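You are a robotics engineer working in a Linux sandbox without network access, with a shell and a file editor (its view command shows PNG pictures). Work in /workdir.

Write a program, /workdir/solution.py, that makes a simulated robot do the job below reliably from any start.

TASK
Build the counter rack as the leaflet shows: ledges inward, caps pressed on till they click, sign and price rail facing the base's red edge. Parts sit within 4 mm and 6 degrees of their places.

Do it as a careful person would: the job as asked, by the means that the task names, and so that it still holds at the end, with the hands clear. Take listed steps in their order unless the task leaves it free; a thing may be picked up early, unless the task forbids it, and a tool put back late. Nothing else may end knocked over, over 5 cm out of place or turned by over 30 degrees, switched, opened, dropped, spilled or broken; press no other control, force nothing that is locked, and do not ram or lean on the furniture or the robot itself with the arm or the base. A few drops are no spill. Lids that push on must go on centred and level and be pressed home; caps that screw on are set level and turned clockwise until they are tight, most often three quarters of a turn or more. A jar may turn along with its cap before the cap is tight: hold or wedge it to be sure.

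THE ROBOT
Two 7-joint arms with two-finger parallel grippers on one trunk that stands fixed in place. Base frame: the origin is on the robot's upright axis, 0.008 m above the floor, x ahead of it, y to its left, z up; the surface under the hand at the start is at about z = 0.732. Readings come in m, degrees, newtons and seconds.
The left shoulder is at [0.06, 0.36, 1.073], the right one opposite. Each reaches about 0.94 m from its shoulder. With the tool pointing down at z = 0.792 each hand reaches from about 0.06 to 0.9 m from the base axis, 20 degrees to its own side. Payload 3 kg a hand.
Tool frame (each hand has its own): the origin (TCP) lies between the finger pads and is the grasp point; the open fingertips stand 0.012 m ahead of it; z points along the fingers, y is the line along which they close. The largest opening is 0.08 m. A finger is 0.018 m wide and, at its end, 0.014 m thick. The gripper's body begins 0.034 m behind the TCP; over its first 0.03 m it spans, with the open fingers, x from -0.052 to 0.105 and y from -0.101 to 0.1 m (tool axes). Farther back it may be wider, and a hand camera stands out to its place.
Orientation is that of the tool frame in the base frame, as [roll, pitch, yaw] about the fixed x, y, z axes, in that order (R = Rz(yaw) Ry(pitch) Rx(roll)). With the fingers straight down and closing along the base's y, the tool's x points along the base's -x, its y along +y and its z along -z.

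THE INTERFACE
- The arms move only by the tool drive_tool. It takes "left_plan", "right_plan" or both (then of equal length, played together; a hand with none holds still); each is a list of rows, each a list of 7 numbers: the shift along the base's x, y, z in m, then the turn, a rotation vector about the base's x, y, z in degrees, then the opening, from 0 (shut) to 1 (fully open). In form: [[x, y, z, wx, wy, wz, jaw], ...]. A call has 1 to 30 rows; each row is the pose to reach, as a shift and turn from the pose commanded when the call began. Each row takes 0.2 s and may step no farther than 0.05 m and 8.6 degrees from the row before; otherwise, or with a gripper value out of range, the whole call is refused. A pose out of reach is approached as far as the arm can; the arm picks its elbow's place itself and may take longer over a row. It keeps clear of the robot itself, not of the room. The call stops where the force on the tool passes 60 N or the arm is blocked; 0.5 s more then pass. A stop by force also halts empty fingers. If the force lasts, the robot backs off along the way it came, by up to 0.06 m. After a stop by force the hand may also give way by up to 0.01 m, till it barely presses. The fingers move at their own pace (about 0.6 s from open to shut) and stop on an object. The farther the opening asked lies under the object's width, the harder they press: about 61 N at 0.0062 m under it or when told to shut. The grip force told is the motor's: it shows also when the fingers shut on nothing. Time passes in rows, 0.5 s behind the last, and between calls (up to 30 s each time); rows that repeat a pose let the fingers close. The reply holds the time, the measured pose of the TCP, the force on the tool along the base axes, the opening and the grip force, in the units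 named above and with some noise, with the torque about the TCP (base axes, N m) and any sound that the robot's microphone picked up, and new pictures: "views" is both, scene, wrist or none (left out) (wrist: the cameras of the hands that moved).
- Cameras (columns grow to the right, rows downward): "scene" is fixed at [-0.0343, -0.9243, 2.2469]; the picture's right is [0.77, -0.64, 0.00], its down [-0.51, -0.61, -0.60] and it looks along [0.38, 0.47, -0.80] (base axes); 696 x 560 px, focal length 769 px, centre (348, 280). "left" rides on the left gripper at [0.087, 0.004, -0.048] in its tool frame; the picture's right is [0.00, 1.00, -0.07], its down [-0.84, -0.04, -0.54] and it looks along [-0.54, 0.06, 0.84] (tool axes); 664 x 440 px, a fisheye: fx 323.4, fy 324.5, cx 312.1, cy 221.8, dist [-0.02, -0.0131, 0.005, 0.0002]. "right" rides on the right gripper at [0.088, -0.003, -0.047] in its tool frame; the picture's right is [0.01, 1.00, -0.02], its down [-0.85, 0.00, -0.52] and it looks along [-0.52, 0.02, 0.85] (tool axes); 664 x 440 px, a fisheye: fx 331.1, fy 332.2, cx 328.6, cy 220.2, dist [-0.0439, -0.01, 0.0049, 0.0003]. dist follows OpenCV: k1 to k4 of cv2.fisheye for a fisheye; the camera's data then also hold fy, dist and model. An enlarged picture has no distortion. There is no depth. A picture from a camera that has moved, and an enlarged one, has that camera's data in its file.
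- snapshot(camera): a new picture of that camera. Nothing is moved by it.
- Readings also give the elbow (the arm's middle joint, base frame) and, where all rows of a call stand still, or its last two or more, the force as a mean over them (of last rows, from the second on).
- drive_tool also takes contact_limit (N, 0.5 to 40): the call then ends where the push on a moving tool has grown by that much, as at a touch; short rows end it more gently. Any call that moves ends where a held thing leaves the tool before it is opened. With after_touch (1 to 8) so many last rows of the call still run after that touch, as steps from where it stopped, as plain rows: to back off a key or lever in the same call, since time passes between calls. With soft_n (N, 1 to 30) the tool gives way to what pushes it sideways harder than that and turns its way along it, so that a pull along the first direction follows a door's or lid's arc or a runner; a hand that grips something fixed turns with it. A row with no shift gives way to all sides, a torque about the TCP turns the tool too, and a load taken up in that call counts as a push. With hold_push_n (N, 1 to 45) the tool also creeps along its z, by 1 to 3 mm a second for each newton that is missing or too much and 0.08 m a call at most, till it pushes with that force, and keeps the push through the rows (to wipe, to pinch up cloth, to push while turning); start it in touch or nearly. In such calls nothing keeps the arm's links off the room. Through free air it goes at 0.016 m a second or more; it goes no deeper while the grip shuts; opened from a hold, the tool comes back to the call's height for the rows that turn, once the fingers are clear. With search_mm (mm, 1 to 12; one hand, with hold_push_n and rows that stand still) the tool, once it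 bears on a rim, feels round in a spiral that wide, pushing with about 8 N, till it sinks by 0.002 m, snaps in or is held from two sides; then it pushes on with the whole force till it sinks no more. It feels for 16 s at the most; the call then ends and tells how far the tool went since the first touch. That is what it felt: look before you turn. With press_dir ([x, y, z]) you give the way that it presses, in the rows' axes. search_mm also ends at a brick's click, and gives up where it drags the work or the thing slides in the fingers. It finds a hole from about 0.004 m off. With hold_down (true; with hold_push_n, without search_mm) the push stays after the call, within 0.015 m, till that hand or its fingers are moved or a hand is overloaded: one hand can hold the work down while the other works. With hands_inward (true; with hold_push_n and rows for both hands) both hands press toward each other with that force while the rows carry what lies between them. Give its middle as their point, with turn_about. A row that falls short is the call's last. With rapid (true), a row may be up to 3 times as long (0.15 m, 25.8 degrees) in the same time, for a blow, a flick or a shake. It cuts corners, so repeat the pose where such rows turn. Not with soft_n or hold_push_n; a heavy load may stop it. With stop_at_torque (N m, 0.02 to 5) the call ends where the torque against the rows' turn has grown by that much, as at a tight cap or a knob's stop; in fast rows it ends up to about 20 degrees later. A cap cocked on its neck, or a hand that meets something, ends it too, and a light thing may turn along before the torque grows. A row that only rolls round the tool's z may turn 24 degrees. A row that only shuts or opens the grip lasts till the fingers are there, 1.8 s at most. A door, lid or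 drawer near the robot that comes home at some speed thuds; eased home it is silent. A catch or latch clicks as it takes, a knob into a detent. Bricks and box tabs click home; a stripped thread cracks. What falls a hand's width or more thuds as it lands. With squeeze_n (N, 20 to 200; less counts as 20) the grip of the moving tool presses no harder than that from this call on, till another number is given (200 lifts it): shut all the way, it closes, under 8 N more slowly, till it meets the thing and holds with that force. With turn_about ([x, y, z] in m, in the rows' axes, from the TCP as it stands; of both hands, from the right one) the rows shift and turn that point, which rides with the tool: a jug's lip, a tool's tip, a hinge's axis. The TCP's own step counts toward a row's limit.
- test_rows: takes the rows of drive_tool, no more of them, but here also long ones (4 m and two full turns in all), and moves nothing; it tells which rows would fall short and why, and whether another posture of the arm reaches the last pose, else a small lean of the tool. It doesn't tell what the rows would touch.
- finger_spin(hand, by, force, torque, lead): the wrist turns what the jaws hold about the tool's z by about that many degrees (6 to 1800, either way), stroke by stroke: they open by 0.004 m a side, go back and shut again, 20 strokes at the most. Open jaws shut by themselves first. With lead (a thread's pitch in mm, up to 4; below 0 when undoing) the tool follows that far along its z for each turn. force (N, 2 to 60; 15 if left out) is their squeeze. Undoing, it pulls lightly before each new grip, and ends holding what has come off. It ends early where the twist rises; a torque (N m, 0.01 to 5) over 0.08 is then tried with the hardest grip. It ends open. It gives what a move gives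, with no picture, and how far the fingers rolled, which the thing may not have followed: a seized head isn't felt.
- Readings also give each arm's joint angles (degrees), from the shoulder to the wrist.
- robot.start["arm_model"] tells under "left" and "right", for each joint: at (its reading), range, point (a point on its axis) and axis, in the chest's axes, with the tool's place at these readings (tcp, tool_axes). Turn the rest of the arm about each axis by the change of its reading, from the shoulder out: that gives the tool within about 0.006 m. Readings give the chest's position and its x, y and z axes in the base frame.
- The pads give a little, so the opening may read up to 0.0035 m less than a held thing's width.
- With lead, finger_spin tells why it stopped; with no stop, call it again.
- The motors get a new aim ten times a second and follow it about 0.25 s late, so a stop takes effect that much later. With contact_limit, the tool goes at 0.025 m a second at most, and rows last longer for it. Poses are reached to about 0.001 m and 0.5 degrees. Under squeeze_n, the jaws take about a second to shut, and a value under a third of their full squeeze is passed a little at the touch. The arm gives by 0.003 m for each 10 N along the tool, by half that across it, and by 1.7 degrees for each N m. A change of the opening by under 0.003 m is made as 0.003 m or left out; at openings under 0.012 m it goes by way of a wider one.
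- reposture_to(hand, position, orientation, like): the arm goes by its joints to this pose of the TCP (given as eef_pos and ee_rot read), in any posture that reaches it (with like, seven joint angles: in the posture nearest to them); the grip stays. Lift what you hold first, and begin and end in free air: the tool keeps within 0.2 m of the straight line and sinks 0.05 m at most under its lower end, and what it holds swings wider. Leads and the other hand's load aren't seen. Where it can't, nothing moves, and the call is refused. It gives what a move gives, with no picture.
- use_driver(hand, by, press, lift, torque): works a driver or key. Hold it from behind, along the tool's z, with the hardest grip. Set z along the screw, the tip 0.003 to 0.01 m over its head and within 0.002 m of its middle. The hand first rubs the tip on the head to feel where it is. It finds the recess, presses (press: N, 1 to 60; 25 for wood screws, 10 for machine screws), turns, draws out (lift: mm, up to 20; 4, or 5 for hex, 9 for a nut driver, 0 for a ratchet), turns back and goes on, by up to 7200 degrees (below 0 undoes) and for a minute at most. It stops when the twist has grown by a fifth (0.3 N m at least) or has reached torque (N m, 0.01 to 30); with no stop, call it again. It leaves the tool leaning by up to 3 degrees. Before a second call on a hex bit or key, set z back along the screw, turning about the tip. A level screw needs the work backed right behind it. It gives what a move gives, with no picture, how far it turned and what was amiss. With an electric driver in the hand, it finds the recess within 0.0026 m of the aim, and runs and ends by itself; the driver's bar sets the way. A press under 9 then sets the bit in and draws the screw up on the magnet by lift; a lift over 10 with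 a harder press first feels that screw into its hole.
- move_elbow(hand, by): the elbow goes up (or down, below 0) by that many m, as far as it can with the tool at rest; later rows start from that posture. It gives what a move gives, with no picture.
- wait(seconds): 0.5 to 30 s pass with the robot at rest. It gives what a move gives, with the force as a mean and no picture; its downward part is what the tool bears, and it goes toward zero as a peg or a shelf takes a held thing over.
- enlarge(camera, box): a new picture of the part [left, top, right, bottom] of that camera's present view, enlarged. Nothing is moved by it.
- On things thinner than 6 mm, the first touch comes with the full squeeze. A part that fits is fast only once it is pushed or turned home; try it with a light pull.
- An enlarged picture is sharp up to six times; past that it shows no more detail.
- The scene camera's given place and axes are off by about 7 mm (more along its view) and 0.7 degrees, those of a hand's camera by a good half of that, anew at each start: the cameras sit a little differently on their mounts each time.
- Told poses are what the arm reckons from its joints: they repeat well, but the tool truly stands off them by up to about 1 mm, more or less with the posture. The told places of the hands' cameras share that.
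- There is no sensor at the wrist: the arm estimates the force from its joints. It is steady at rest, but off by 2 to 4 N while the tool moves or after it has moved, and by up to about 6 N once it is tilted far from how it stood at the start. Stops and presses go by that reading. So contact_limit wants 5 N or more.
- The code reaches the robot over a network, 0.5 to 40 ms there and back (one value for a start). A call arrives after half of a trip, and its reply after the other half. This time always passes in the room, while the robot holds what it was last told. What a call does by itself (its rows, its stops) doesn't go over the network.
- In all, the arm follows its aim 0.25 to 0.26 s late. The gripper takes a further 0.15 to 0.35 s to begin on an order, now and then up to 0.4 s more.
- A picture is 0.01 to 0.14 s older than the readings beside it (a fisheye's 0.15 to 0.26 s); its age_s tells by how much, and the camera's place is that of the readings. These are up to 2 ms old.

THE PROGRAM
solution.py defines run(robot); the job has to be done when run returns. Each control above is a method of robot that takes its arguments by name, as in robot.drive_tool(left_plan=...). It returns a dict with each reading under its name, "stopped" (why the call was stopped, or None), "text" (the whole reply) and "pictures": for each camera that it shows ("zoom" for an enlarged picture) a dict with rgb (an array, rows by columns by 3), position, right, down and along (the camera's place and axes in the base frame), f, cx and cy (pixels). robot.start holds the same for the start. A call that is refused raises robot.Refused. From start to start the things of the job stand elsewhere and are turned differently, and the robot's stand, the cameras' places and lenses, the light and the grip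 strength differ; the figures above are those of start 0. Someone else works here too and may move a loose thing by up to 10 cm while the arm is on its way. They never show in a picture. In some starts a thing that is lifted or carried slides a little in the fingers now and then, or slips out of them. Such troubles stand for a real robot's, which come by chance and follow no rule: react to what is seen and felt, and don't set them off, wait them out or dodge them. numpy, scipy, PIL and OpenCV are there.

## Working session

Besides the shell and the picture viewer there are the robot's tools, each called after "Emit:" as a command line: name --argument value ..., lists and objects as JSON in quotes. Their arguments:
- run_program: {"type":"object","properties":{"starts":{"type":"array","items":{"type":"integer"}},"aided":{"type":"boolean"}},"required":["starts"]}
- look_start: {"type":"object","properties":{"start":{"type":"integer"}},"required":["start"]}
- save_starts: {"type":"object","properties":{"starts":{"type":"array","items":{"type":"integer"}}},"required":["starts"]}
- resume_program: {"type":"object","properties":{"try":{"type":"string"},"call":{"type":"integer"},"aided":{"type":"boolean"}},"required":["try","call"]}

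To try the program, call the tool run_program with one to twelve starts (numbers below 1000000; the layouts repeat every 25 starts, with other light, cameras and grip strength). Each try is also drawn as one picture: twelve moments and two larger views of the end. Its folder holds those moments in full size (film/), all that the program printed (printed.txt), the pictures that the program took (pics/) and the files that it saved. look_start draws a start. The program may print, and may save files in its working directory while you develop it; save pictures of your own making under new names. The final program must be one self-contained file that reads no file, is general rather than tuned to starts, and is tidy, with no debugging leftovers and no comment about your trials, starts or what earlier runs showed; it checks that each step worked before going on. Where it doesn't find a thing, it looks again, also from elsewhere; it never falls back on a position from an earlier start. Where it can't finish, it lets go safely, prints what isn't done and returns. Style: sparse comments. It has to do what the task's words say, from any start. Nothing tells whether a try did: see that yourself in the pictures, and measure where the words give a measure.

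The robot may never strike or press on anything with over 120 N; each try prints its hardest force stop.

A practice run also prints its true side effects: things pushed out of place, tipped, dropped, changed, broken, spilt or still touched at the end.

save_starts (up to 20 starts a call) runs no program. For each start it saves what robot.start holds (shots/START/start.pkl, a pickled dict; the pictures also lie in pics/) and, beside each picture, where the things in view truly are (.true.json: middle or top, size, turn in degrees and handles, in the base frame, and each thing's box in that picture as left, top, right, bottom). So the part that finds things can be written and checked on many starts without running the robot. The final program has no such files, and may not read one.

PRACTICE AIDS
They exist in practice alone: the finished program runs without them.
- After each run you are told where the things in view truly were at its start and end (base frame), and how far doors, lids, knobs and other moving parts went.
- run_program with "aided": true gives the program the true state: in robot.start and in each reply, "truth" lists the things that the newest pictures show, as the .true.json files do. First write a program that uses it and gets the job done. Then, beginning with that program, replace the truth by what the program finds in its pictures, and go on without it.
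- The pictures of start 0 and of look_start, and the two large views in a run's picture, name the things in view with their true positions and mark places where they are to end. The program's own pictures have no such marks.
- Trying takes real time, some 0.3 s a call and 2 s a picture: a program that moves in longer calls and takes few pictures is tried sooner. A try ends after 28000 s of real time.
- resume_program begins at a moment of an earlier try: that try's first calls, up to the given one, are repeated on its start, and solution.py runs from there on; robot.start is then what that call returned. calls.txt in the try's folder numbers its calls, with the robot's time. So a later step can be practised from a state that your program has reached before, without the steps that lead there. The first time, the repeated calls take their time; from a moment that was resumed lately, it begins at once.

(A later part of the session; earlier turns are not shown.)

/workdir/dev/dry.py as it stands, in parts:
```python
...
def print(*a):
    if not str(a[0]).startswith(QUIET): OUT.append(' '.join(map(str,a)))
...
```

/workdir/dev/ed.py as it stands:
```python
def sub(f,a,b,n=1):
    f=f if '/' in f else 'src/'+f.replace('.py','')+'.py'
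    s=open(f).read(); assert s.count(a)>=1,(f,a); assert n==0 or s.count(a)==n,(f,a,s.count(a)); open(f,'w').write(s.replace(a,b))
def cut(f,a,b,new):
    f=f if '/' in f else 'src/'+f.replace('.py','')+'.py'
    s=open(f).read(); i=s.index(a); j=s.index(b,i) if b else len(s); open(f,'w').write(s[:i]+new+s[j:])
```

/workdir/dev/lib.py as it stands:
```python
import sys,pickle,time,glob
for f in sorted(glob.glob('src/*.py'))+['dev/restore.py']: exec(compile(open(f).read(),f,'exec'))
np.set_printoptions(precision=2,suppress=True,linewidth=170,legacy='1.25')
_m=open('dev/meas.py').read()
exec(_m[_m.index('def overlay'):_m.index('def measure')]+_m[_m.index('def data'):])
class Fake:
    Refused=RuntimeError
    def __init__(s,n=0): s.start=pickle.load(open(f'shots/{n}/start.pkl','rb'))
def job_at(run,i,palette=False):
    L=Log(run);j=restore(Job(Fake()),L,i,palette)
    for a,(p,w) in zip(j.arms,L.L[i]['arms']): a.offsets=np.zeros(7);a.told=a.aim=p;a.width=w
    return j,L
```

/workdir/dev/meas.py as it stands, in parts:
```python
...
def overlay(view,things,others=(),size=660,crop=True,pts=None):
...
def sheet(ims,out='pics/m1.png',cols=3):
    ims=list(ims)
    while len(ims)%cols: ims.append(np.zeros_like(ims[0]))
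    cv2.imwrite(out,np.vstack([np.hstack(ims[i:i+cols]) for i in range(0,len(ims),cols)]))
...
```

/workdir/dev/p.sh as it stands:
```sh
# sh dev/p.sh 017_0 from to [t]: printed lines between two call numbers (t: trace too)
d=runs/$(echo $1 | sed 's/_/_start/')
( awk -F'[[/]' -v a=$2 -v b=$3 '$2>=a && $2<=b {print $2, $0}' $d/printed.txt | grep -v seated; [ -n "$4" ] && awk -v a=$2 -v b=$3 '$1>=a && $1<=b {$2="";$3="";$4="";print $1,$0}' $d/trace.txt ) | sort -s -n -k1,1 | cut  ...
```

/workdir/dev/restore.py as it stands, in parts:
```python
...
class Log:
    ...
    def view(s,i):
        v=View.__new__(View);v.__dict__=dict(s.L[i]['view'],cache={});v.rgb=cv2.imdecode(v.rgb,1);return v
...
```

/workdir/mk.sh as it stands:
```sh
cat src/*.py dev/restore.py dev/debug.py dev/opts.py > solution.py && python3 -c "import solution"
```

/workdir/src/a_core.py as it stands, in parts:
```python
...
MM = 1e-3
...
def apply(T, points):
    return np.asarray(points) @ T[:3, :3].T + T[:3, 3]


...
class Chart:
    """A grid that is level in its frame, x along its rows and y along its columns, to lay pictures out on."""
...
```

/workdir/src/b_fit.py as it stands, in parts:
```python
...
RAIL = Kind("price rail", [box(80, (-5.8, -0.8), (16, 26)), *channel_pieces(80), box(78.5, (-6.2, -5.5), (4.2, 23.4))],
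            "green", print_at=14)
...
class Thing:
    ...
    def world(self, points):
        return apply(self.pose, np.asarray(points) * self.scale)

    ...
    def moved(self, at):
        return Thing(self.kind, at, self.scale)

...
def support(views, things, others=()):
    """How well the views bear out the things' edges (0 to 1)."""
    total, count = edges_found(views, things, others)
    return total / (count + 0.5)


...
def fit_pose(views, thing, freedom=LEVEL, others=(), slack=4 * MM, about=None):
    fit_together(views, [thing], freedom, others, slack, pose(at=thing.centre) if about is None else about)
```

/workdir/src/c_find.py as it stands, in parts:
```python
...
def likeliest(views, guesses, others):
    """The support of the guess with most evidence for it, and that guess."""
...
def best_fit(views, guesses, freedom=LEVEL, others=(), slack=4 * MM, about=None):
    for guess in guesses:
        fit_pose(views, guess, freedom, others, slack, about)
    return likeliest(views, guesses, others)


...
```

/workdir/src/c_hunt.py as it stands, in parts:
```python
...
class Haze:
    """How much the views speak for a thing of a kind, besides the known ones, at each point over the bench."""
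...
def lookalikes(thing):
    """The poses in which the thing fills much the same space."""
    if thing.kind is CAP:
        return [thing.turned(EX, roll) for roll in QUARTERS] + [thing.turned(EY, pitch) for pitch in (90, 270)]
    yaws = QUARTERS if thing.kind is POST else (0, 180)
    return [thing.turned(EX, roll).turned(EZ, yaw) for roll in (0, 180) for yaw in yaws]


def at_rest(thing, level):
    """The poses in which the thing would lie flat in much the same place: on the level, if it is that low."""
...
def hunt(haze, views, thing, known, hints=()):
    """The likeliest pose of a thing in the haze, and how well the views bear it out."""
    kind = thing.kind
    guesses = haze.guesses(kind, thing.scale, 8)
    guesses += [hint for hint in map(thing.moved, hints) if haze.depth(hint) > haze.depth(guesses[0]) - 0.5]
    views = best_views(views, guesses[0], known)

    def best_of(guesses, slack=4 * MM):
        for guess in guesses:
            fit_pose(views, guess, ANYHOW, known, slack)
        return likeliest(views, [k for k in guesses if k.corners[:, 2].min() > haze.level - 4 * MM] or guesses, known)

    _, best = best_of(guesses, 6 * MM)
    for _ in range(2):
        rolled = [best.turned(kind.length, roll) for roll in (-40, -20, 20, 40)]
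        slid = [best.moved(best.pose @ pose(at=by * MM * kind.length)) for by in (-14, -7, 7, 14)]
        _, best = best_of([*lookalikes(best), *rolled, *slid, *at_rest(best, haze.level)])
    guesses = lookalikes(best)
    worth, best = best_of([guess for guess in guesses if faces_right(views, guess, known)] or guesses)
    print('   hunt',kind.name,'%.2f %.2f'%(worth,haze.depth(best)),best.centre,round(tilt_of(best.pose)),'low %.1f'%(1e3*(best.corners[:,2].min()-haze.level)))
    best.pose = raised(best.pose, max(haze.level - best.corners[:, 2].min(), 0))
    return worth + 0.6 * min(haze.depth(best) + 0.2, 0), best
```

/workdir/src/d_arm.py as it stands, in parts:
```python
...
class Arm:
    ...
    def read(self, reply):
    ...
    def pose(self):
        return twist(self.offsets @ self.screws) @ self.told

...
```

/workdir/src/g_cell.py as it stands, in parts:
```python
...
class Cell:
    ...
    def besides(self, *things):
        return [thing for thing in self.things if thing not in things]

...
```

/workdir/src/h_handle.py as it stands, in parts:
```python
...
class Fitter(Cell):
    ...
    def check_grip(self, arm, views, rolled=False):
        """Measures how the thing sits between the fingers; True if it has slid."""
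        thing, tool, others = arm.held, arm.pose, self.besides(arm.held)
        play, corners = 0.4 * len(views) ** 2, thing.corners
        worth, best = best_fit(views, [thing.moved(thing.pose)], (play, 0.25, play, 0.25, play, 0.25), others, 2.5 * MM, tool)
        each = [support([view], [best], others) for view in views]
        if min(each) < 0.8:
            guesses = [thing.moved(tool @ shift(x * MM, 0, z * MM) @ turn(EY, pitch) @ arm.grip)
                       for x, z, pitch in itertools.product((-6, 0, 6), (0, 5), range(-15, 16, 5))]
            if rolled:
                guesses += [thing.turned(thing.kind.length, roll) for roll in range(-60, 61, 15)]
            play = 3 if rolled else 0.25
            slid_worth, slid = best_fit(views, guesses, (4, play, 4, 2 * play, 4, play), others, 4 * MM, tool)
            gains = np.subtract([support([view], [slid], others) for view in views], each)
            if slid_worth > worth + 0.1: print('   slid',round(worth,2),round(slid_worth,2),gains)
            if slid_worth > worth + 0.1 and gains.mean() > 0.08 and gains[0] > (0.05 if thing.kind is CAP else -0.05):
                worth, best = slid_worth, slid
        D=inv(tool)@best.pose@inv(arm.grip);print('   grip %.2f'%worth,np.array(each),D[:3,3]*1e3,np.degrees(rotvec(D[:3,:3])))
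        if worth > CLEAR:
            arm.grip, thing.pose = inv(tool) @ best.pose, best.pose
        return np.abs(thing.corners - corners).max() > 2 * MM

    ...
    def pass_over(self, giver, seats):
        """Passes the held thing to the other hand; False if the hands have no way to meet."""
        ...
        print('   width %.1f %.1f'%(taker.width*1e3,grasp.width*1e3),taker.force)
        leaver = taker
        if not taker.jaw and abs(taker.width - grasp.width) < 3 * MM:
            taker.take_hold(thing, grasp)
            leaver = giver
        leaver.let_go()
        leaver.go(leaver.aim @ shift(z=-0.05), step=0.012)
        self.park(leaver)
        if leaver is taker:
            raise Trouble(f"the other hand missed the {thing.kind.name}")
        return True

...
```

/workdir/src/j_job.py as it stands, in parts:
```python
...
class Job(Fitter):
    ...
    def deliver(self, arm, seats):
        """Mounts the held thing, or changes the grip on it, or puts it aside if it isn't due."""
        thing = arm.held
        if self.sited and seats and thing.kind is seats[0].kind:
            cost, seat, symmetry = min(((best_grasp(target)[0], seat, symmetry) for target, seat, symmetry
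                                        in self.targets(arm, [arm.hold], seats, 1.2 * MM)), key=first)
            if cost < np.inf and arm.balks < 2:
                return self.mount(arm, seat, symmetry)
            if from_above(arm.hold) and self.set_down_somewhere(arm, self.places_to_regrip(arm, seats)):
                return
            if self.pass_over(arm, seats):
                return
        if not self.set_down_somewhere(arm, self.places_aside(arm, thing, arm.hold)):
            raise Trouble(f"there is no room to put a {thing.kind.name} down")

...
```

View /workdir/pics/m1.png

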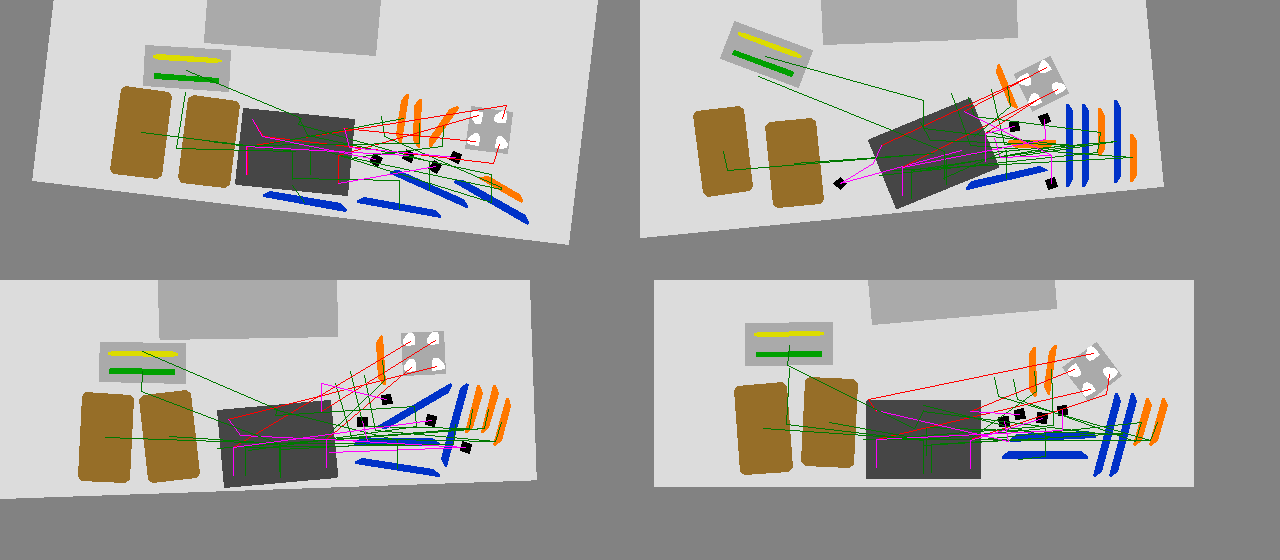

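```bash
cd /workdir; cat src/d_arm.py; sed -n '/^def support/,$p' src/b_fit.py
```

```text
# ---------------------------------------------------------------- arms

DOWN = pose(np.diag([-1.0, 1.0, -1.0]))
Posture = namedtuple("Posture", "elbow wrist spare_reach roll bend spin forearm")


def tool_pose(at, yaw=0.0, pitch=0.0, roll=0.0):
    """Fingers down and the camera toward the robot at zero; pitch lifts the camera's side."""
    return upright(*at, yaw) @ DOWN @ turn(EY, pitch) @ turn(EX, roll)


def lean_and_yaw(T):
    axis = np.cross(-EZ, T[:3, 2])
    lean = unit(axis) * np.arctan2(np.linalg.norm(axis), -T[2, 2])
    return lean, yaw_of(twist([0, 0, 0, *-lean]) @ T @ DOWN)


def fingers(tool, width):
    return [Thing(FINGER, tool @ turn(EZ, side) @ shift(y=width / 2)) for side in (0, 180)]


def drive_arms(robot, plans, **options):
    """Plays each arm's poses as rows; returns why the arms stopped short, or None."""
    for row in range(0, max(map(len, plans.values())), 30):
        parts = {arm: poses[row:row + 30] for arm, poses in plans.items()}
        reply = robot.drive_tool(**{f"{arm.hand}_plan": arm.rows(part) for arm, part in parts.items()}, **options)
        stopped = reply["stopped"] or next(iter(re.findall("out of reach|leant on something", reply["text"])), None)
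        for arm, part in parts.items():
            arm.read(reply)
            arm.aim = arm.pose if stopped else part[-1]
            arm.check_hold()
        if stopped:
            return stopped
    return None


class Arm:
    def __init__(self, robot, hand):
        self.robot, self.hand = robot, hand
        start = robot.start
        model = start["arm_model"][hand]
        chest = pose(np.transpose(start["chest axes"]), start["chest position"])
        self.points, self.axes = apply(chest, model["point"]), np.array(model["axis"]) @ chest[:3, :3].T
        self.rest, self.spin_range = np.array(model["at"]), model["range"][6]
        self.offsets, self.misses, self.balks = np.zeros(7), [], 0
        self.held, self.grip, self.heard, self.lookout = None, np.eye(4), "", None
        self.read(start)
        self.aim, self.jaw = self.pose, self.width
        self.shoulder, elbow, wrist = self.points[[0, 3, 5]]
        self.upper, self.fore = np.linalg.norm(elbow - self.shoulder), np.linalg.norm(wrist - elbow)
        self.droop = np.arccos(abs(unit(wrist - elbow) @ self.axes[4]))
        wrist = apply(inv(self.pose), wrist)
        self.crank, self.neck = np.hypot(*wrist[:2]), -wrist[2]
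        self.sense = np.sign(self.axes[6] @ self.pose[:3, 2])
        self.side = np.sign(self.shoulder[1])
        self.lens = View(start["pictures"][hand])
        self.bracket = inv(self.pose) @ self.lens.told
        self.tune(np.eye(4), np.zeros(7))

    def tune(self, mount, offsets):
        self.mount, self.offsets = mount, offsets
        self.body = Kind("hand", hand_pieces(self.camera))

    def read(self, reply):
        def own(name):
            return np.array(reply[f"{self.hand}_{name}"], float)

        told = pose(Rotation.from_euler("xyz", own("ee_rot"), degrees=True).as_matrix(), own("eef_pos"))
        self.force, self.width = own("contact_force"), float(own("gripper_width"))
        T, self.screws = np.eye(4), np.zeros((7, 6))
        for k, angle in enumerate(own("joint angles") - self.rest):
            axis = T[:3, :3] @ self.axes[k]
            self.screws[k] = *np.cross(apply(T, self.points[k]), axis), *axis
            T = T @ pose(at=self.points[k]) @ turn(self.axes[k], angle) @ pose(at=-self.points[k])
        self.told, self.reply = told, reply
        self.heard += reply["text"]
        if self.held:
            self.held.pose = self.pose @ self.grip

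    def check_hold(self):
        if self.held and self.width < MM:
            thing, self.held = self.held, None
            thing.lost = True
            raise Trouble(f"a {thing.kind.name} slipped out of the fingers")

    @property
    def pose(self):
        return twist(self.offsets @ self.screws) @ self.told

    @property
    def camera(self):
        return self.bracket @ self.mount

    def posture(self, poses):
        """How the arm stands for each pose, with the elbow up."""
        poses = np.reshape(poses, (-1, 4, 4))
        z = poses[:, :3, 2]
        flange = poses[:, :3, 3] - self.neck * z
        forearm, bend = unit(unit(flange - self.shoulder) - 0.5 * EZ), 180
        for _ in range(4):
            back = -unit(forearm - (forearm * z).sum(1, keepdims=True) * z)
            wrist = flange + self.crank * back
            span = np.linalg.norm(wrist - self.shoulder, axis=1, keepdims=True)
            out = (wrist - self.shoulder) / span
            up = unit(EZ - out[:, 2:] * out)
            rise = np.arccos(np.clip((self.fore ** 2 + span ** 2 - self.upper ** 2) / (2 * self.fore * span), -1, 1))
            elbow = wrist - self.fore * (np.cos(rise) * out - np.sin(rise) * up)
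            forearm = np.cos(rise + self.droop) * out - np.sin(rise + self.droop) * up
            bend = np.minimum(bend, np.degrees(np.arctan2(-(forearm * back).sum(1), (forearm * z).sum(1))))
        x = poses[:, :3, 0]
        spin = self.sense * np.degrees(np.arctan2((np.cross(back, x) * z).sum(1), (back * x).sum(1)))
        roll = np.degrees(np.arccos(np.clip((np.cross(z, back) * np.cross(up, out)).sum(1), -1, 1)))
        middle, spare = np.mean(self.spin_range), self.upper + self.fore - span[:, 0]
        return Posture(elbow, wrist, spare, roll, bend, middle + wrap(spin - middle), forearm)

    def strain(self, poses):
        """0 for a comfortable pose, 1 at the limit of what the arm can do."""
        _, _, spare, roll, bend, spin, _ = self.posture(poses)
        room = np.minimum(spin - self.spin_range[0], self.spin_range[1] - spin)
        return np.max([0 * spare, (0.04 - spare) / 0.034, (spare - 0.38) / 0.06, (roll - 100) / 35,
                       (28 - bend) / 22, (bend - 120) / 35, (28 - room) / 20], axis=0)

    def between(self, A, B, step, angle, eased=False):
        """Poses from A (left out) to B, turning the way round that the last joint allows."""
        (lean_a, yaw_a), (lean_b, yaw_b) = lean_and_yaw(A), lean_and_yaw(B)
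        spun = -self.sense * np.diff(self.posture([A, B]).spin)[0]
        yaw = spun + wrap(yaw_b - yaw_a - spun)
        turned = abs(yaw) + np.degrees(np.linalg.norm(lean_b - lean_a))
        n = max(1, int(np.ceil(max(apart(A, B)[0] / step, turned / angle))))
        far = apart(A, B)[0] > 5 * MM or turned > 2
        paces = [0.3, 0.7] + [1] * (n - 2) + [0.6, 0.25] if eased and far else [1] * n
        return [twist([*(A[:3, 3] + k * (B - A)[:3, 3]), *(lean_a + k * (lean_b - lean_a))])
                @ turn(EZ, yaw_a + k * yaw) @ DOWN for k in np.cumsum(paces) / sum(paces)]

    def hand_parts(self, tool, width):
        return [Thing(self.body, tool), *fingers(tool, width)]

    def limbs(self, tool):
        _, (wrist,), *_, (forearm,) = self.posture(tool)
        hinge = unit(np.cross(tool[:3, 2], wrist - tool[:3, 3]))
        return [Thing(kind, pose(np.column_stack([np.cross(hinge, z), -self.side * hinge, z]), wrist))
                for kind, z in ((WRIST, tool[:3, 2]), (FOREARM, -forearm))]

    @property
    def parts(self):
        return self.hand_parts(self.pose, self.width) + self.limbs(self.pose)

    def rows(self, poses):
        return np.array([[*(T - self.aim)[:3, 3], *np.degrees(rotvec(T[:3, :3] @ self.aim[:3, :3].T)),
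                          np.clip(self.jaw / 0.08, 0, 1)] for T in poses]).tolist()

    def drive(self, poses, **options):
        return drive_arms(self.robot, {self: poses}, **options)

    def go(self, *goals, step=0.035):
        legs = [(A, B) for A, B in zip((self.aim, *goals), goals) if not np.allclose(A, B)]
        stopped = self.drive([T for A, B in legs for T in self.between(A, B, step, 7.5, eased=True)])
        if stopped and np.any(np.greater(apart(self.pose, goals[-1]), (2 * MM, 1))):
            raise Trouble(f"the {self.hand} arm stopped on its way ({stopped})")

    def swing(self, goal):
        """Goes a long way in stages, and brings the elbow back up where it has sagged."""
        for stage in self.between(self.aim, goal, 0.25, 130):
            self.go(stage)
            if np.linalg.norm(self.posture(self.pose).elbow - self.reply[f"{self.hand}_elbow"]) > 0.035:
                self.read(self.robot.move_elbow(hand=self.hand, by=0.3))
                self.check_hold()

    def reaches(self, goal, step=4 * MM):
        """Feels its way to the goal; False if a touch ends the move short of it."""
        touched = self.drive(self.between(self.aim, goal, step, 2), contact_limit=8)
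        return not touched or apart(self.pose, goal)[0] < 2.5 * MM

    def trim(self, within=0.6 * MM):
        """Takes out what the tool, or the far corners of what it holds, stand off their aim."""
        goal = self.aim
        points = self.held.moved(self.grip).corners if self.held else box(0.03, 0.03, 0.0)
        for _ in range(3):
            miss = (np.abs(apply(goal, points) - apply(self.pose, points)) * (1, 1, 0.4)).max()
            if miss < within:
                break
            gain = 1.0 if miss > 1.5 * MM else 0.55
            turned = rotvec(goal[:3, :3] @ self.pose[:3, :3].T)
            step = twist(gain * np.append((goal - self.pose)[:3, 3], turned))
            if self.drive([pose(step[:3, :3] @ self.aim[:3, :3], self.aim[:3, 3] + step[:3, 3])]):
                return
        self.aim = goal

    def set_jaw(self, width, **options):
        self.jaw = width
        return self.drive([self.aim], **options)

    def open_wide(self):
        if not self.held and self.jaw < 0.08:
            self.set_jaw(0.08)

    @contextlib.contextmanager
    def attempt(self, tool):
        """Remembers the pose if what is tried there fails, so that the next plan differs."""
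        try:
            yield
        except Trouble:
            self.misses.append(tool)
            self.balks += 1
            raise

    def take_hold(self, thing, grasp):
        off = inv(self.pose) @ thing.pose @ grasp.tool
        self.held, self.balks = thing, 0
        self.grip = twist(np.append(off[:3, 3], rotvec(off[:3, :3])) * (1, 0, 1, 0, 1, 0)) @ grasp.grip

    def let_go(self):
        self.held = None
        self.set_jaw(opening(max(self.width, 5 * MM)))

    @property
    def hold(self):
        return Grasp(inv(self.grip), self.grip, self.width, 0)

    @property
    def heard_click(self):
        return bool(re.search("heard:.*(snap|click)", self.heard))

    def stands_at(self, T):
        return T is not None and np.all(np.less(apart(self.aim, T), (0.01, 3)))

    def rest_for(self, seconds=0.5):
        self.read(self.robot.wait(seconds=seconds))
        self.check_hold()

    def viewpoint(self, target, distance, yaw=0.0, pitch=0.0, roll=0.0):
        """Tool pose from which the camera looks at the target."""
        T = tool_pose((0, 0, 0), yaw, pitch, roll)
        return pose(at=target - apply(T @ self.camera, distance * EZ)) @ T

    def look(self, points=None, size=380, margin=15):
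        """An enlarged picture round the points, or of the middle of the camera's view."""
        lens = self.lens
        lens.told = self.pose @ self.bracket
        lens.correct(self.mount)
        low, high = lens.c - size / 2, lens.c + size / 2
        if points is not None:
            uv = np.clip(lens.project(points), lens.c - 235, lens.c + 235)
            low, high = uv.min(0) - margin, uv.max(0) + margin
            grow = np.maximum(110 - (high - low), 0) / 2
            low, high = low - grow, high + grow
        low, high = np.clip(low, 0, lens.size - 40), np.clip(high, 40, lens.size)
        reply = self.robot.enlarge(camera=self.hand, box=[int(k) for k in (*low, *high)])
        self.heard += reply["text"]
        view = View(reply["pictures"]["zoom"], self.hand, self.pose, self.width, self.screws)
        view.correct(self.mount, self.offsets)
        return view
def support(views, things, others=()):
    """How well the views bear out the things' edges (0 to 1)."""
    total, count = edges_found(views, things, others)
    return total / (count + 0.5)


LEVEL = (10, 10, 0, 0, 0, 10)


def fit_together(views, things, freedom, others, slack, about):
    """Fits things as one body and returns its motion; freedom is the likely mm and degrees on the axes of `about`."""
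    spread = np.array(freedom) * ([MM] * 3 + [np.radians(1)] * 3)
    free = np.flatnonzero(spread)
    poses = [thing.pose for thing in things]

    def arrange(x):
        motion = about @ twist(x @ np.eye(6)[free]) @ inv(about)
        for thing, T in zip(things, poses):
            thing.pose = motion @ T

    fit(views, things, arrange, spread[free], others, slack)
    return things[0].pose @ inv(poses[0])


def fit_pose(views, thing, freedom=LEVEL, others=(), slack=4 * MM, about=None):
    fit_together(views, [thing], freedom, others, slack, pose(at=thing.centre) if about is None else about)
```

```bash
cd /workdir && cat src/c_fine.py | sed -n '/^def best_views/,$p' ; grep -n "def likeliest" -A22 src/*.py | cut -d- -f3- | head -50; sed -n '/^def lying_grasps/,$p' src/e_plan.py
```

```text
src/c_find.py:122:def likeliest(views, guesses, others):
    """The support of the guess with most evidence for it, and that guess."""
    if not guesses:
        return 0.0, None
    total, count = np.transpose([edges_found(views, [guess], others) for guess in guesses])
    k = np.argmax(total - 0.55 * count)
    return total[k] / (count[k] + 0.5), guesses[k]


def best_fit(views, guesses, freedom=LEVEL, others=(), slack=4 * MM, about=None):
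    for guess in guesses:
        fit_pose(views, guess, freedom, others, slack, about)
    return likeliest(views, guesses, others)


def locate(chart, views, kind, scale, level, count=1, others=(), least=0.55):
    """Up to `count` things of a kind that stand upright on a level."""
    main = kind.pieces[0] * scale
    size, rest = np.ptp(main, axis=0)[:2], shift(*-main.mean(0)[:2], level)
    yaws = QUARTERS[::1 if np.ptp(size) < MM else 2]
    found, tries = [], 0
    for score, T in rectangles(chart, views, level + main[:, 2].max(), size, kind.tint, count + 20):
        if tries > count + 5 or len(found) == count and found[-1][0] > score * (0.95 - 0.8 * least):
def lying_grasps(thing):
    """Grasps from above, across a thing that lies in any way."""
    spans, axes, grasps = np.ptp(thing.kind.pieces[0], axis=0), thing.pose[:3, :3].T, []
    end = spans.max() * thing.scale / 2 - 3 * MM
    spots = np.linspace(-end, end, 2 * int(end / 0.012) + 1) if end > 0.012 else [0]
    for axis in axes[(spans > 0.6 * spans.max()) & (np.abs(axes[:, 2]) < 0.9)]:
        level = unit(np.cross(EZ, axis))
        own = max([*axes, *-axes], key=lambda other: other @ level)
        for across in [level] if own @ level > 0.995 else [level, own]:
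            frame = inv(thing.pose) @ pose(np.column_stack([axis, across, np.cross(axis, across)]), thing.centre)
            pieces = [apply(inv(frame), piece * thing.scale) for piece in thing.kind.pieces]
            for x, lift in itertools.product(spots, (1.1 * MM, 6.2 * MM, 9 * MM)):
                near = [piece for piece in pieces if piece[:, 0].min() - 0.0115 < x < piece[:, 0].max() + 0.0115]
                tips = np.concatenate(near)[:, 2].min() + lift
                _, y, z = np.concatenate([piece for piece in near if piece[:, 2].max() > tips - MM] or near).T
                bite, width = min(z[y < y.min() + MM].max(), z[y > y.max() - MM].max()) - tips, np.ptp(y)
                for yaw, pitch in itertools.product((0, 180), range(-45, 46, 15)):
                    cos, sin = np.abs(turn(EZ, pitch)[:2, 0])
                    at = x, y.min() + width / 2, tips + (5 * cos + 9 * sin) * MM
                    tool = frame @ tool_pose(at, yaw, pitch) @ shift(z=-7 * MM)
                    cost = abs(x) / 0.08 + (abs(x) == end) + 2 * sin + (own @ across < 0.98)
                    cost += 1.7 * crowding(bite - 2 * MM * sin, 0, 9 * MM)
                    if cost < np.inf and width < 0.074:
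                        grasps.append(Grasp(tool, inv(tool), width, cost))
    return grasps


def all_grasps(thing):
    return grasps_for(thing.kind, thing.scale) + (lying_grasps(thing) if tilt_of(thing.pose) > 8 else [])


def hooks(thing, direction, width, asides):
    """Tool poses with the fingertips behind a thing's top, or failing that on it, to draw it in a direction."""
    heading, found = np.degrees(np.arctan2(direction[1], direction[0])), []
    frame = upright(*thing.centre, heading)
    points = apply(inv(frame), thing.world(thing.kind.skin))
    for aside in asides:
        x, _, z = points[np.abs(points[:, 1] - aside) < 0.018].T
        if not len(x):
            continue
        edge = np.array([x[z > z.max() - 1.5 * MM].min(), aside, z.max()])
        for (behind, depth, cost), yaw, lean, camera in itertools.product(
                ((3.5, 9, 0), (3.5, 5, 1), (3, 3, 2), (-6, 4, 4)), range(-30, 31, 15), range(0, 61, 10), (0, 180)):
            face = tool_pose(edge - behind * MM * EX, yaw, lean)
            tool = inv(thing.pose) @ frame @ face @ shift(9 * MM, 0, (depth - 12) * MM) @ turn(EZ, camera)
            found.append(Grasp(tool, inv(tool), width, cost + abs(aside) / 0.03 + lean / 30 + abs(yaw) * (0.03 + 4 * width)))
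    return found


def from_above(grasp):
    """Whether a hand with this grasp can stand the thing upright."""
    return grasp.grip[2, 2] < -0.6 and abs(grasp.grip[1, 2]) < 0.4


def undercuts(kind, grasp):
    """Whether a finger lies under a part of the upright thing, so that the hand can't leave it upward."""
    return abs(grasp.grip[1, 2]) > 0.5 or kind is POST and grasp.tool[2, 3] < (TIERS[1] + 3) * MM


def hover(thing, grasp, by):
    """The tool's pose so far above a grasp, in line with the faces that it grips."""
    across = thing.pose[:3, :3] @ grasp.grip[1, :3]
    return pose(at=by * unit(EZ - across[2] * across)) @ thing.pose @ grasp.tool


def opening(width, wide=False):
    return min(width + (13 if wide else 8) * MM, 0.08)


def crowding(gap, least, enough):
    """What a gap costs: nothing if it is enough, and no end under the least."""
    return np.inf if gap < least else 3 * max(0, (enough - gap) / (enough - least)) ** 2


def filled_in(way, step=12 * MM):
    """Poses all along a way that doesn't turn."""
    return np.concatenate([np.linspace(A, B, int(apart(A, B)[0] / step) + 2) for A, B in zip(way, way[1:])])


def carrying(grasps, way):
    """For each grasp, the tool's poses that bring the thing along a way."""
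    return np.array(way)[None] @ inv([grasp.grip for grasp in grasps])[:, None]


class Station:
    """The tool's way to a place for each grasp, and what each grasp costs there."""

    def __init__(self, room, arm, grasps, tools, leeway=0.0):
        self.room, self.arm, self.grasps, self.tools, self.leeway = room, arm, grasps, np.array(tools), leeway
        strain = arm.strain(self.tools).reshape(len(grasps), -1).max(1)
        self.effort = np.where(strain < 0.95 + 30 * leeway, 2 * strain ** 3, np.inf)
        for miss in arm.misses:
            self.shun(miss, MISSED)
        self.crowding = functools.cache(self.crowding)

    def shun(self, tool, cost):
        """Adds a cost to the grasps that end near this pose."""
        self.effort[np.all(np.abs(self.tools[:, -1] - tool) < (0.2, 0.2, 0.2, 0.015), axis=(1, 2))] += cost

    def crowding(self, k):
        hand, tips = self.room.hand_gap(self.arm, self.tools[k, -1]), AMPLE
        for tool in filled_in(self.tools[k, ::-1]):
            hand = min(hand, self.room.gap(Thing(self.arm.body, tool)))
            tips = min(tips, self.room.finger_gap(tool, opening(self.grasps[k].width)))
            cost = crowding(hand + self.leeway, 1.5 * MM, 8 * MM) + crowding(tips + self.leeway, 0.8 * MM, 3 * MM)
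            if cost == np.inf:
                break
        return cost


class Meeting:
    """Where one hand can pass its load to the other, and what each of the taker's grasps costs there."""

    ATTITUDES = Rotation.random(1200, random_state=1).as_matrix()

    def __init__(self, spots, giver, hold, taker, grasps):
        self.giver, self.hold, self.taker, self.grasps = giver, hold, taker, grasps
        self.effort, self.hand = np.zeros(len(grasps)), Room(giver.hand_parts(inv(hold.grip), opening(hold.width)))
        places = np.array([pose(R) for R in self.ATTITUDES])
        places = np.concatenate([pose(at=spot) @ places for spot, _ in spots])
        cost = np.repeat([cost for _, cost in spots], len(self.ATTITUDES)) + self.unease(giver, places @ inv(hold.grip))
        self.places, self.cost = places[cost < np.inf], cost[cost < np.inf]
        self.crowding = functools.cache(self.crowding)

    @staticmethod
    def unease(arm, tools):
        strain, (_, sideways, upward) = arm.strain(tools), tools[:, :3, 2].T
        return np.where((strain < 0.5) & (upward < 0.15), strain + (1 + upward) ** 2 + 0.5 * (1 + arm.side * sideways), np.inf)

    def ranked(self, grasp):
        cost = self.cost + self.unease(self.taker, self.places @ inv(grasp.grip))
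        return [(cost[n], self.places[n]) for n in np.argsort(cost)[:150] if cost[n] < np.inf]

    def crowding(self, k):
        grasp = self.grasps[k]
        taken = Room(self.taker.hand_parts(inv(grasp.grip), grasp.width))
        gaps = []
        for (room, arm, hold), back in itertools.product(((self.hand, self.taker, grasp), (taken, self.giver, self.hold)),
                                                         (0, 0.015, 0.03, 0.05)):
            gaps.append([room.gap(part) for part in arm.hand_parts(inv(hold.grip) @ shift(z=-back), opening(hold.width))])
            hand, *tips = np.min(gaps, axis=0)
            cost = crowding(hand, 12 * MM, AMPLE) + crowding(min(tips), 1.5 * MM, 20 * MM)
            if cost == np.inf:
                return cost
        return cost + min([cost for cost, _ in self.ranked(grasp)], default=np.inf)


def best_grasp(*stations):
    """Cost and the grasp that serves all the stations best; None if no grasp does."""
    grasps = stations[0].grasps
    floor = sum(station.effort for station in stations) + [grasp.cost for grasp in grasps]
    best = np.inf, None
    for k in np.argsort(floor):
        cost = floor[k]
        if cost >= best[0]:
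            break
        for station in stations:
            cost += station.crowding(k) if cost < best[0] else 0
        if cost < best[0]:
            best = cost, grasps[k]
    return best
```

```bash
cd /workdir && grep -n "DROP price" runs/032_start152/printed.txt; sh dev/p.sh 032_152 1020 1400 | grep -v -E "track|leg|confirm cap" | head -70
```

```text
395:[1067/217] DROP price rail 8 [ 0.6  -0.    1.02]
[1022/210]    confirm sign 0.96 [ 0.38 -0.75] 0.21
[1025/210]    width 3.2 3.8
[1026/210] mount sign left
[1040/212]    grip 0.94 [0.93 0.93] [-0.29 -0.15  0.18] [-0.09  0.01  0.1 ]
[1046/214]    grip 0.90 [0.94 0.83] [ 0.29 -0.17 -0.18] [-0.05  0.02 -0.03]
[1055/216]    costs [[1.4]]
[1055/216] take price rail left [0.84 0.39 0.77] 0 [-13.45  -3.17  29.1 ] [ 0.  0. -1.]
[1060/217]    confirm price rail 0.93 [ 0.31 -0.58] 0.04
[1063/217]    width 4.1 4.8
[1064/217] mount price rail left
[1067/217] DROP price rail 8 [ 0.6  -0.    1.02]
[1068/217]   HEARD ['heard: thud']
[1069/217] Setback: a price rail slipped out of the fingers
[1089/221]    hunt price rail 0.62 0.36 [0.63 0.05 0.9 ] 149 low 143.2
[1107/224]    hunt price rail 0.56 0.53 [0.62 0.04 0.9 ] 92 low 146.1
[1125/228]    rack 0.78 [-0.08 -0.41] 0.05
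[1125/228]    costs [[99]]
[1125/228] take price rail left [0.62 0.04 0.9 ] 92 [-12.     6.71  12.07] [-0.   -1.    0.04]
[1134/229]    jogged 0.56 0.71 [ 7.01 -6.64]
[1134/229]    confirm price rail 0.56 [0.25 0.4 ] 0.18
[1137/229]    width 24.6 25.2
[1140/230]    slid 0.57 0.78
[1140/230]    grip 0.78 [0.57] [  6.59 -10.17 -14.  ] [-51.05  -1.12  -0.41]
[1140/230] pass [0.56 0.24 1.07] [-0.2  -0.97 -0.1 ] [-0.12  0.88 -0.46] [55.03 -3.17 29.  ]
[1148/232]    grip 0.61 [0.81 0.46] [ 1.19 -0.37 -0.87] [0.11 0.36 0.09]
[1151/232]    width 0.0 4.8 [ 1.1 -4.5  4.1]
[1156/232] Setback: the other hand missed the price rail
[1175/236]    rack 0.81 [-0.   -0.15] 0.01
[1175/236] pass [0.56 0.24 1.07] [-0.19 -0.98 -0.11] [ 0.05  0.87 -0.5 ] [67.27 -3.17 29.1 ]
[1183/238]    grip 0.66 [0.78 0.54] [ 0.01  0.72 -0.4 ] [-0.09 -2.14 -0.14]
[1186/238]    width 0.0 4.8 [ 0.7 -4.1  4.3]
[1192/238] Setback: the other hand missed the price rail
[1208/242]    rack 0.84 [ 0.01 -0.29] 0.0
[1208/242] pass [0.56 0.24 1.07] [-0.23 -0.97 -0.1 ] [ 0.05  0.87 -0.5 ] [67.27 -3.17 29.1 ]
[1216/244]    grip 0.66 [0.79 0.53] [-0.07  0.16 -0.28] [ 0.03 -2.37 -0.14]
[1219/244]    width 0.0 4.8 [ 0.9 -3.2  4.4]
[1225/244] Setback: the other hand missed the price rail
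[1243/248]    rack 0.8 [-0.18  0.09] 0.01
[1243/248] pass [0.56 0.24 1.07] [-0.27 -0.96 -0.09] [ 0.05  0.87 -0.5 ] [67.27 -3.17 29.1 ]
[1251/250]    slid 0.64 0.77
[1251/250]    grip 0.77 [0.79 0.5 ] [-1.19 -0.79 -1.67] [ 4.5  -8.83 -0.13]
[1254/250]    width 5.9 4.8 [ 0.2 -8.2  1.5]
[1258/250] mount price rail right
[1269/252]    grip 0.54 [0.47 0.61] [0.72 0.33 2.05] [ 0.09 -0.67 -0.15]
[1275/254]    grip 0.60 [0.59 0.6 ] [-0.85 -0.03  3.13] [-0.12 -0.96 -0.24]
[1277/254]    touch 1 0 [-1.8 -0.5  0.2] [ 0.29 -0.18  2.67]
[1280/254]   HEARD ['heard: thud']
[1283/256] Setback: the price rail may not sit right
[1303/260]    rack 0.83 [0.01 0.44] 0.06
[1303/260] Setback: the price rail does not sit right
[1316/264]    hunt price rail 0.57 -0.78 [0.72 0.21 0.98] 11 low 220.2
[1389/284]    hunt price rail 0.58 -0.99 [0.78 0.69 0.88] 58 low 115.4
[1389/284] Setback: a price rail is nowhere to be seen
```

```bash
cd /workdir && export OMP_NUM_THREADS=1 && python3 - <<'E'
exec(open('dev/ed.py').read())
sub('d_arm','''    def let_go(self):''','''    def pinches(self, thing):
        """Whether a thing in that pose would lie against both pads."""
        x, y, z = apply(inv(self.pose), thing.world(thing.kind.skin)).T
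        y = y[(np.abs(x) < 11 * MM) & (np.abs(z - 3.5 * MM) < 10 * MM)]
        return len(y) > 0 and np.allclose((-y.min(), y.max()), self.width / 2, atol=4 * MM)

    def let_go(self):''')
sub('h_handle','''            slid_worth, slid = best_fit(views, guesses, (4, play, 4, 2 * play, 4, play), others, 4 * MM, tool)
''','''            for guess in guesses:
                fit_pose(views, guess, (4, play, 4, 2 * play, 4, play), others, 4 * MM, tool)
            slid_worth, slid = likeliest(views, [best, *filter(arm.pinches, guesses)], others)
''')
sub('h_handle','''        if leaver is taker:
''','''        if leaver is taker:
            giver.balks += 2
''')
sub('j_job','''            if self.pass_over(arm, seats):''','''            if arm.balks < 4 and self.pass_over(arm, seats):''')
sub('c_hunt','''        _, best = best_of([*lookalikes(best), *rolled, *slid, *at_rest(best, haze.level)])''','''        jogged = [best.moved(pose(at=by * MM * axis) @ best.pose) for by in (-6, 6) for axis in np.eye(3)]
        _, best = best_of([*lookalikes(best), *rolled, *slid, *jogged, *at_rest(best, haze.level)])''')
E
sh mk.sh; cat > /tmp/t152.py <<'E'
exec(open('dev/lib.py').read())
j,L=job_at('032_152',226,True)
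rail=[t for t in j.things if t.kind is RAIL][0];known=j.besides(rail)
V=[L.view(i) for i in range(217,224)]
pts=rail.corners
haze=Haze(j.palette,Chart(pts.min(0)-.07,pts.max(0)+.07,2*MM),V[4:]+V[:3],RAIL,known)
w,b=hunt(haze,V,rail,known,[rail.pose]);print(w,b.pose,rail.pose)
for t in (b,rail): print([round(support([L.view(i)],[t],known),2) for i in range(217,229)])
E
python3 /tmp/t152.py
```

```text
   hunt price rail 0.72 0.58 [0.62 0.04 0.9 ] 49 low 145.1
0.7176848311791356 [[ 0.7  -0.41  0.58  0.62]
 [ 0.7   0.53 -0.48  0.05]
 [-0.11  0.74  0.66  0.89]
 [ 0.    0.    0.    1.  ]] [[ 0.7   0.12  0.7   0.61]
 [ 0.7   0.06 -0.71  0.05]
 [-0.13  0.99 -0.04  0.9 ]
 [ 0.    0.    0.    1.  ]]
[0.57, 0.55, 0.75, 0.59, 0.67, 0.79, 0.71, 0.48, 0.78, 0.58, 0.46, 0.76]
[0.33, 0.38, 0.5, 0.59, 0.5, 0.86, 0.54, 0.43, 0.39, 0.31, 0.48, 0.56]
```

```bash
cd /workdir && export OMP_NUM_THREADS=1 && grep -n "def overlay" -A16 dev/*.py | head -40; grep -n "RAIL\b" -A4 src/b_fit.py src/a_core.py | head -40; grep -n "def channel" -A8 src/*.py
```

```text
dev/lib.py:5:exec(_m[_m.index('def overlay'):_m.index('def measure')]+_m[_m.index('def data'):])
dev/lib.py-6-class Fake:
dev/lib.py-7-    Refused=RuntimeError
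dev/lib.py-8-    def __init__(s,n=0): s.start=pickle.load(open(f'shots/{n}/start.pkl','rb'))
dev/lib.py-9-def job_at(run,i,palette=False):
dev/lib.py-10-    L=Log(run);j=restore(Job(Fake()),L,i,palette)
dev/lib.py-11-    for a,(p,w) in zip(j.arms,L.L[i]['arms']): a.offsets=np.zeros(7);a.told=a.aim=p;a.width=w
dev/lib.py-12-    return j,L
--
dev/meas.py:16:def overlay(view,things,others=(),size=660,crop=True,pts=None):
dev/meas.py-17-    ms=[Marks(view,t,[*things,*others],spacing=3) for t in things]
dev/meas.py-18-    uv=np.concatenate([m.uv for m in ms]) if pts is None else view.project(pts)
dev/meas.py-19-    if crop and len(uv):
dev/meas.py-20-        lo,hi=uv.min(0)-12,uv.max(0)+12
dev/meas.py-21-    else: lo,hi=np.zeros(2),view.size
dev/meas.py-22-    k=size/max(hi-lo)
dev/meas.py-23-    im=cv2.warpAffine(view.rgb[...,::-1],np.array([[k,0,-lo[0]*k],[0,k,-lo[1]*k]]),(size,size),flags=cv2.INTER_CUBIC)
dev/meas.py-24-    for m in ms:
dev/meas.py-25-        for p,o,s in zip((m.uv-lo)*k,m.step,m.step):
dev/meas.py-26-            cv2.circle(im,tuple(np.round(p*8).astype(int)),6,(0,255,0) if o else (255,255,0) if s else (255,0,255),-1,cv2.LINE_AA,3)
dev/meas.py-27-    return im
dev/meas.py-28-def sheet(ims,out='pics/m1.png',cols=3):
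dev/meas.py-29-    ims=list(ims)
dev/meas.py-30-    while len(ims)%cols: ims.append(np.zeros_like(ims[0]))
dev/meas.py-31-    cv2.imwrite(out,np.vstack([np.hstack(ims[i:i+cols]) for i in range(0,len(ims),cols)]))
dev/meas.py-32-def measure(views,build,dims,poses,free,stages=(4,2,1,.6,.4,.4),dspread=2,fixed=(),tint=None):
src/b_fit.py:153:RAIL = Kind("price rail", [box(80, (-5.8, -0.8), (16, 26)), *channel_pieces(80), box(78.5, (-6.2, -5.5), (4.2, 23.4))],
src/b_fit.py-154-            "green", print_at=14)
src/b_fit.py-155-SIGN = Kind("sign", [box(85, 2, (16, 66)), *channel_pieces(70)], "yellow", print_at=41)
src/b_fit.py-156-LEAFLET = Kind("leaflet", [box((-8, 0), 214, (0, 320))])
src/b_fit.py-157-POST_STAND = Kind("post stand", [box(52, 52, (0, 12))])
--
src/b_fit.py:196:        return self.kind in (POST, RAIL, SIGN) and tilt_of(self.pose) < 8 and np.all(offset < (0.06, 0.06, 6 * MM))
src/b_fit.py-197-
src/b_fit.py-198-    @property
src/b_fit.py-199-    def centre(self):
src/b_fit.py-200-        return self.world(self.kind.centre)
src/b_fit.py:131:def channel_pieces(half):
src/b_fit.py-132-    return [box(half, 5.8, (13, 16)), box(half, (2.8, 5.8), (0, 13)), box(half, (-5.8, -2.8), (0, 13))]
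src/b_fit.py-133-
src/b_fit.py-134-
src/b_fit.py-135-def hand_pieces(camera):
src/b_fit.py-136-    """The gripper without its fingers, in the tool's frame, with its camera on a rod."""
src/b_fit.py-137-    cube = apply(pose(camera[:3, :3], camera[:3, 3] / MM), box(12, 13, (-27, -1)))
src/b_fit.py-138-    rod = np.concatenate([box(2.2, 6, 2.2) + end for end in ((28, 0, -95), cube.mean(0))])
src/b_fit.py-139-    return [np.concatenate([box(20, 101, (-35, -34)), box(29, 101, (-106, -95))]), box((-52, -20), 30, (-85, -45.5)),
```

```bash
cd /workdir && export OMP_NUM_THREADS=1 && cat >> /tmp/t152.py <<'E'
sheet([overlay(L.view(i),ts,known,size=440,pts=rail.corners) for i in (221,228) for ts in ([],[b],[rail])])
E
python3 /tmp/t152.py >/dev/null
```

```text
(no output)
```

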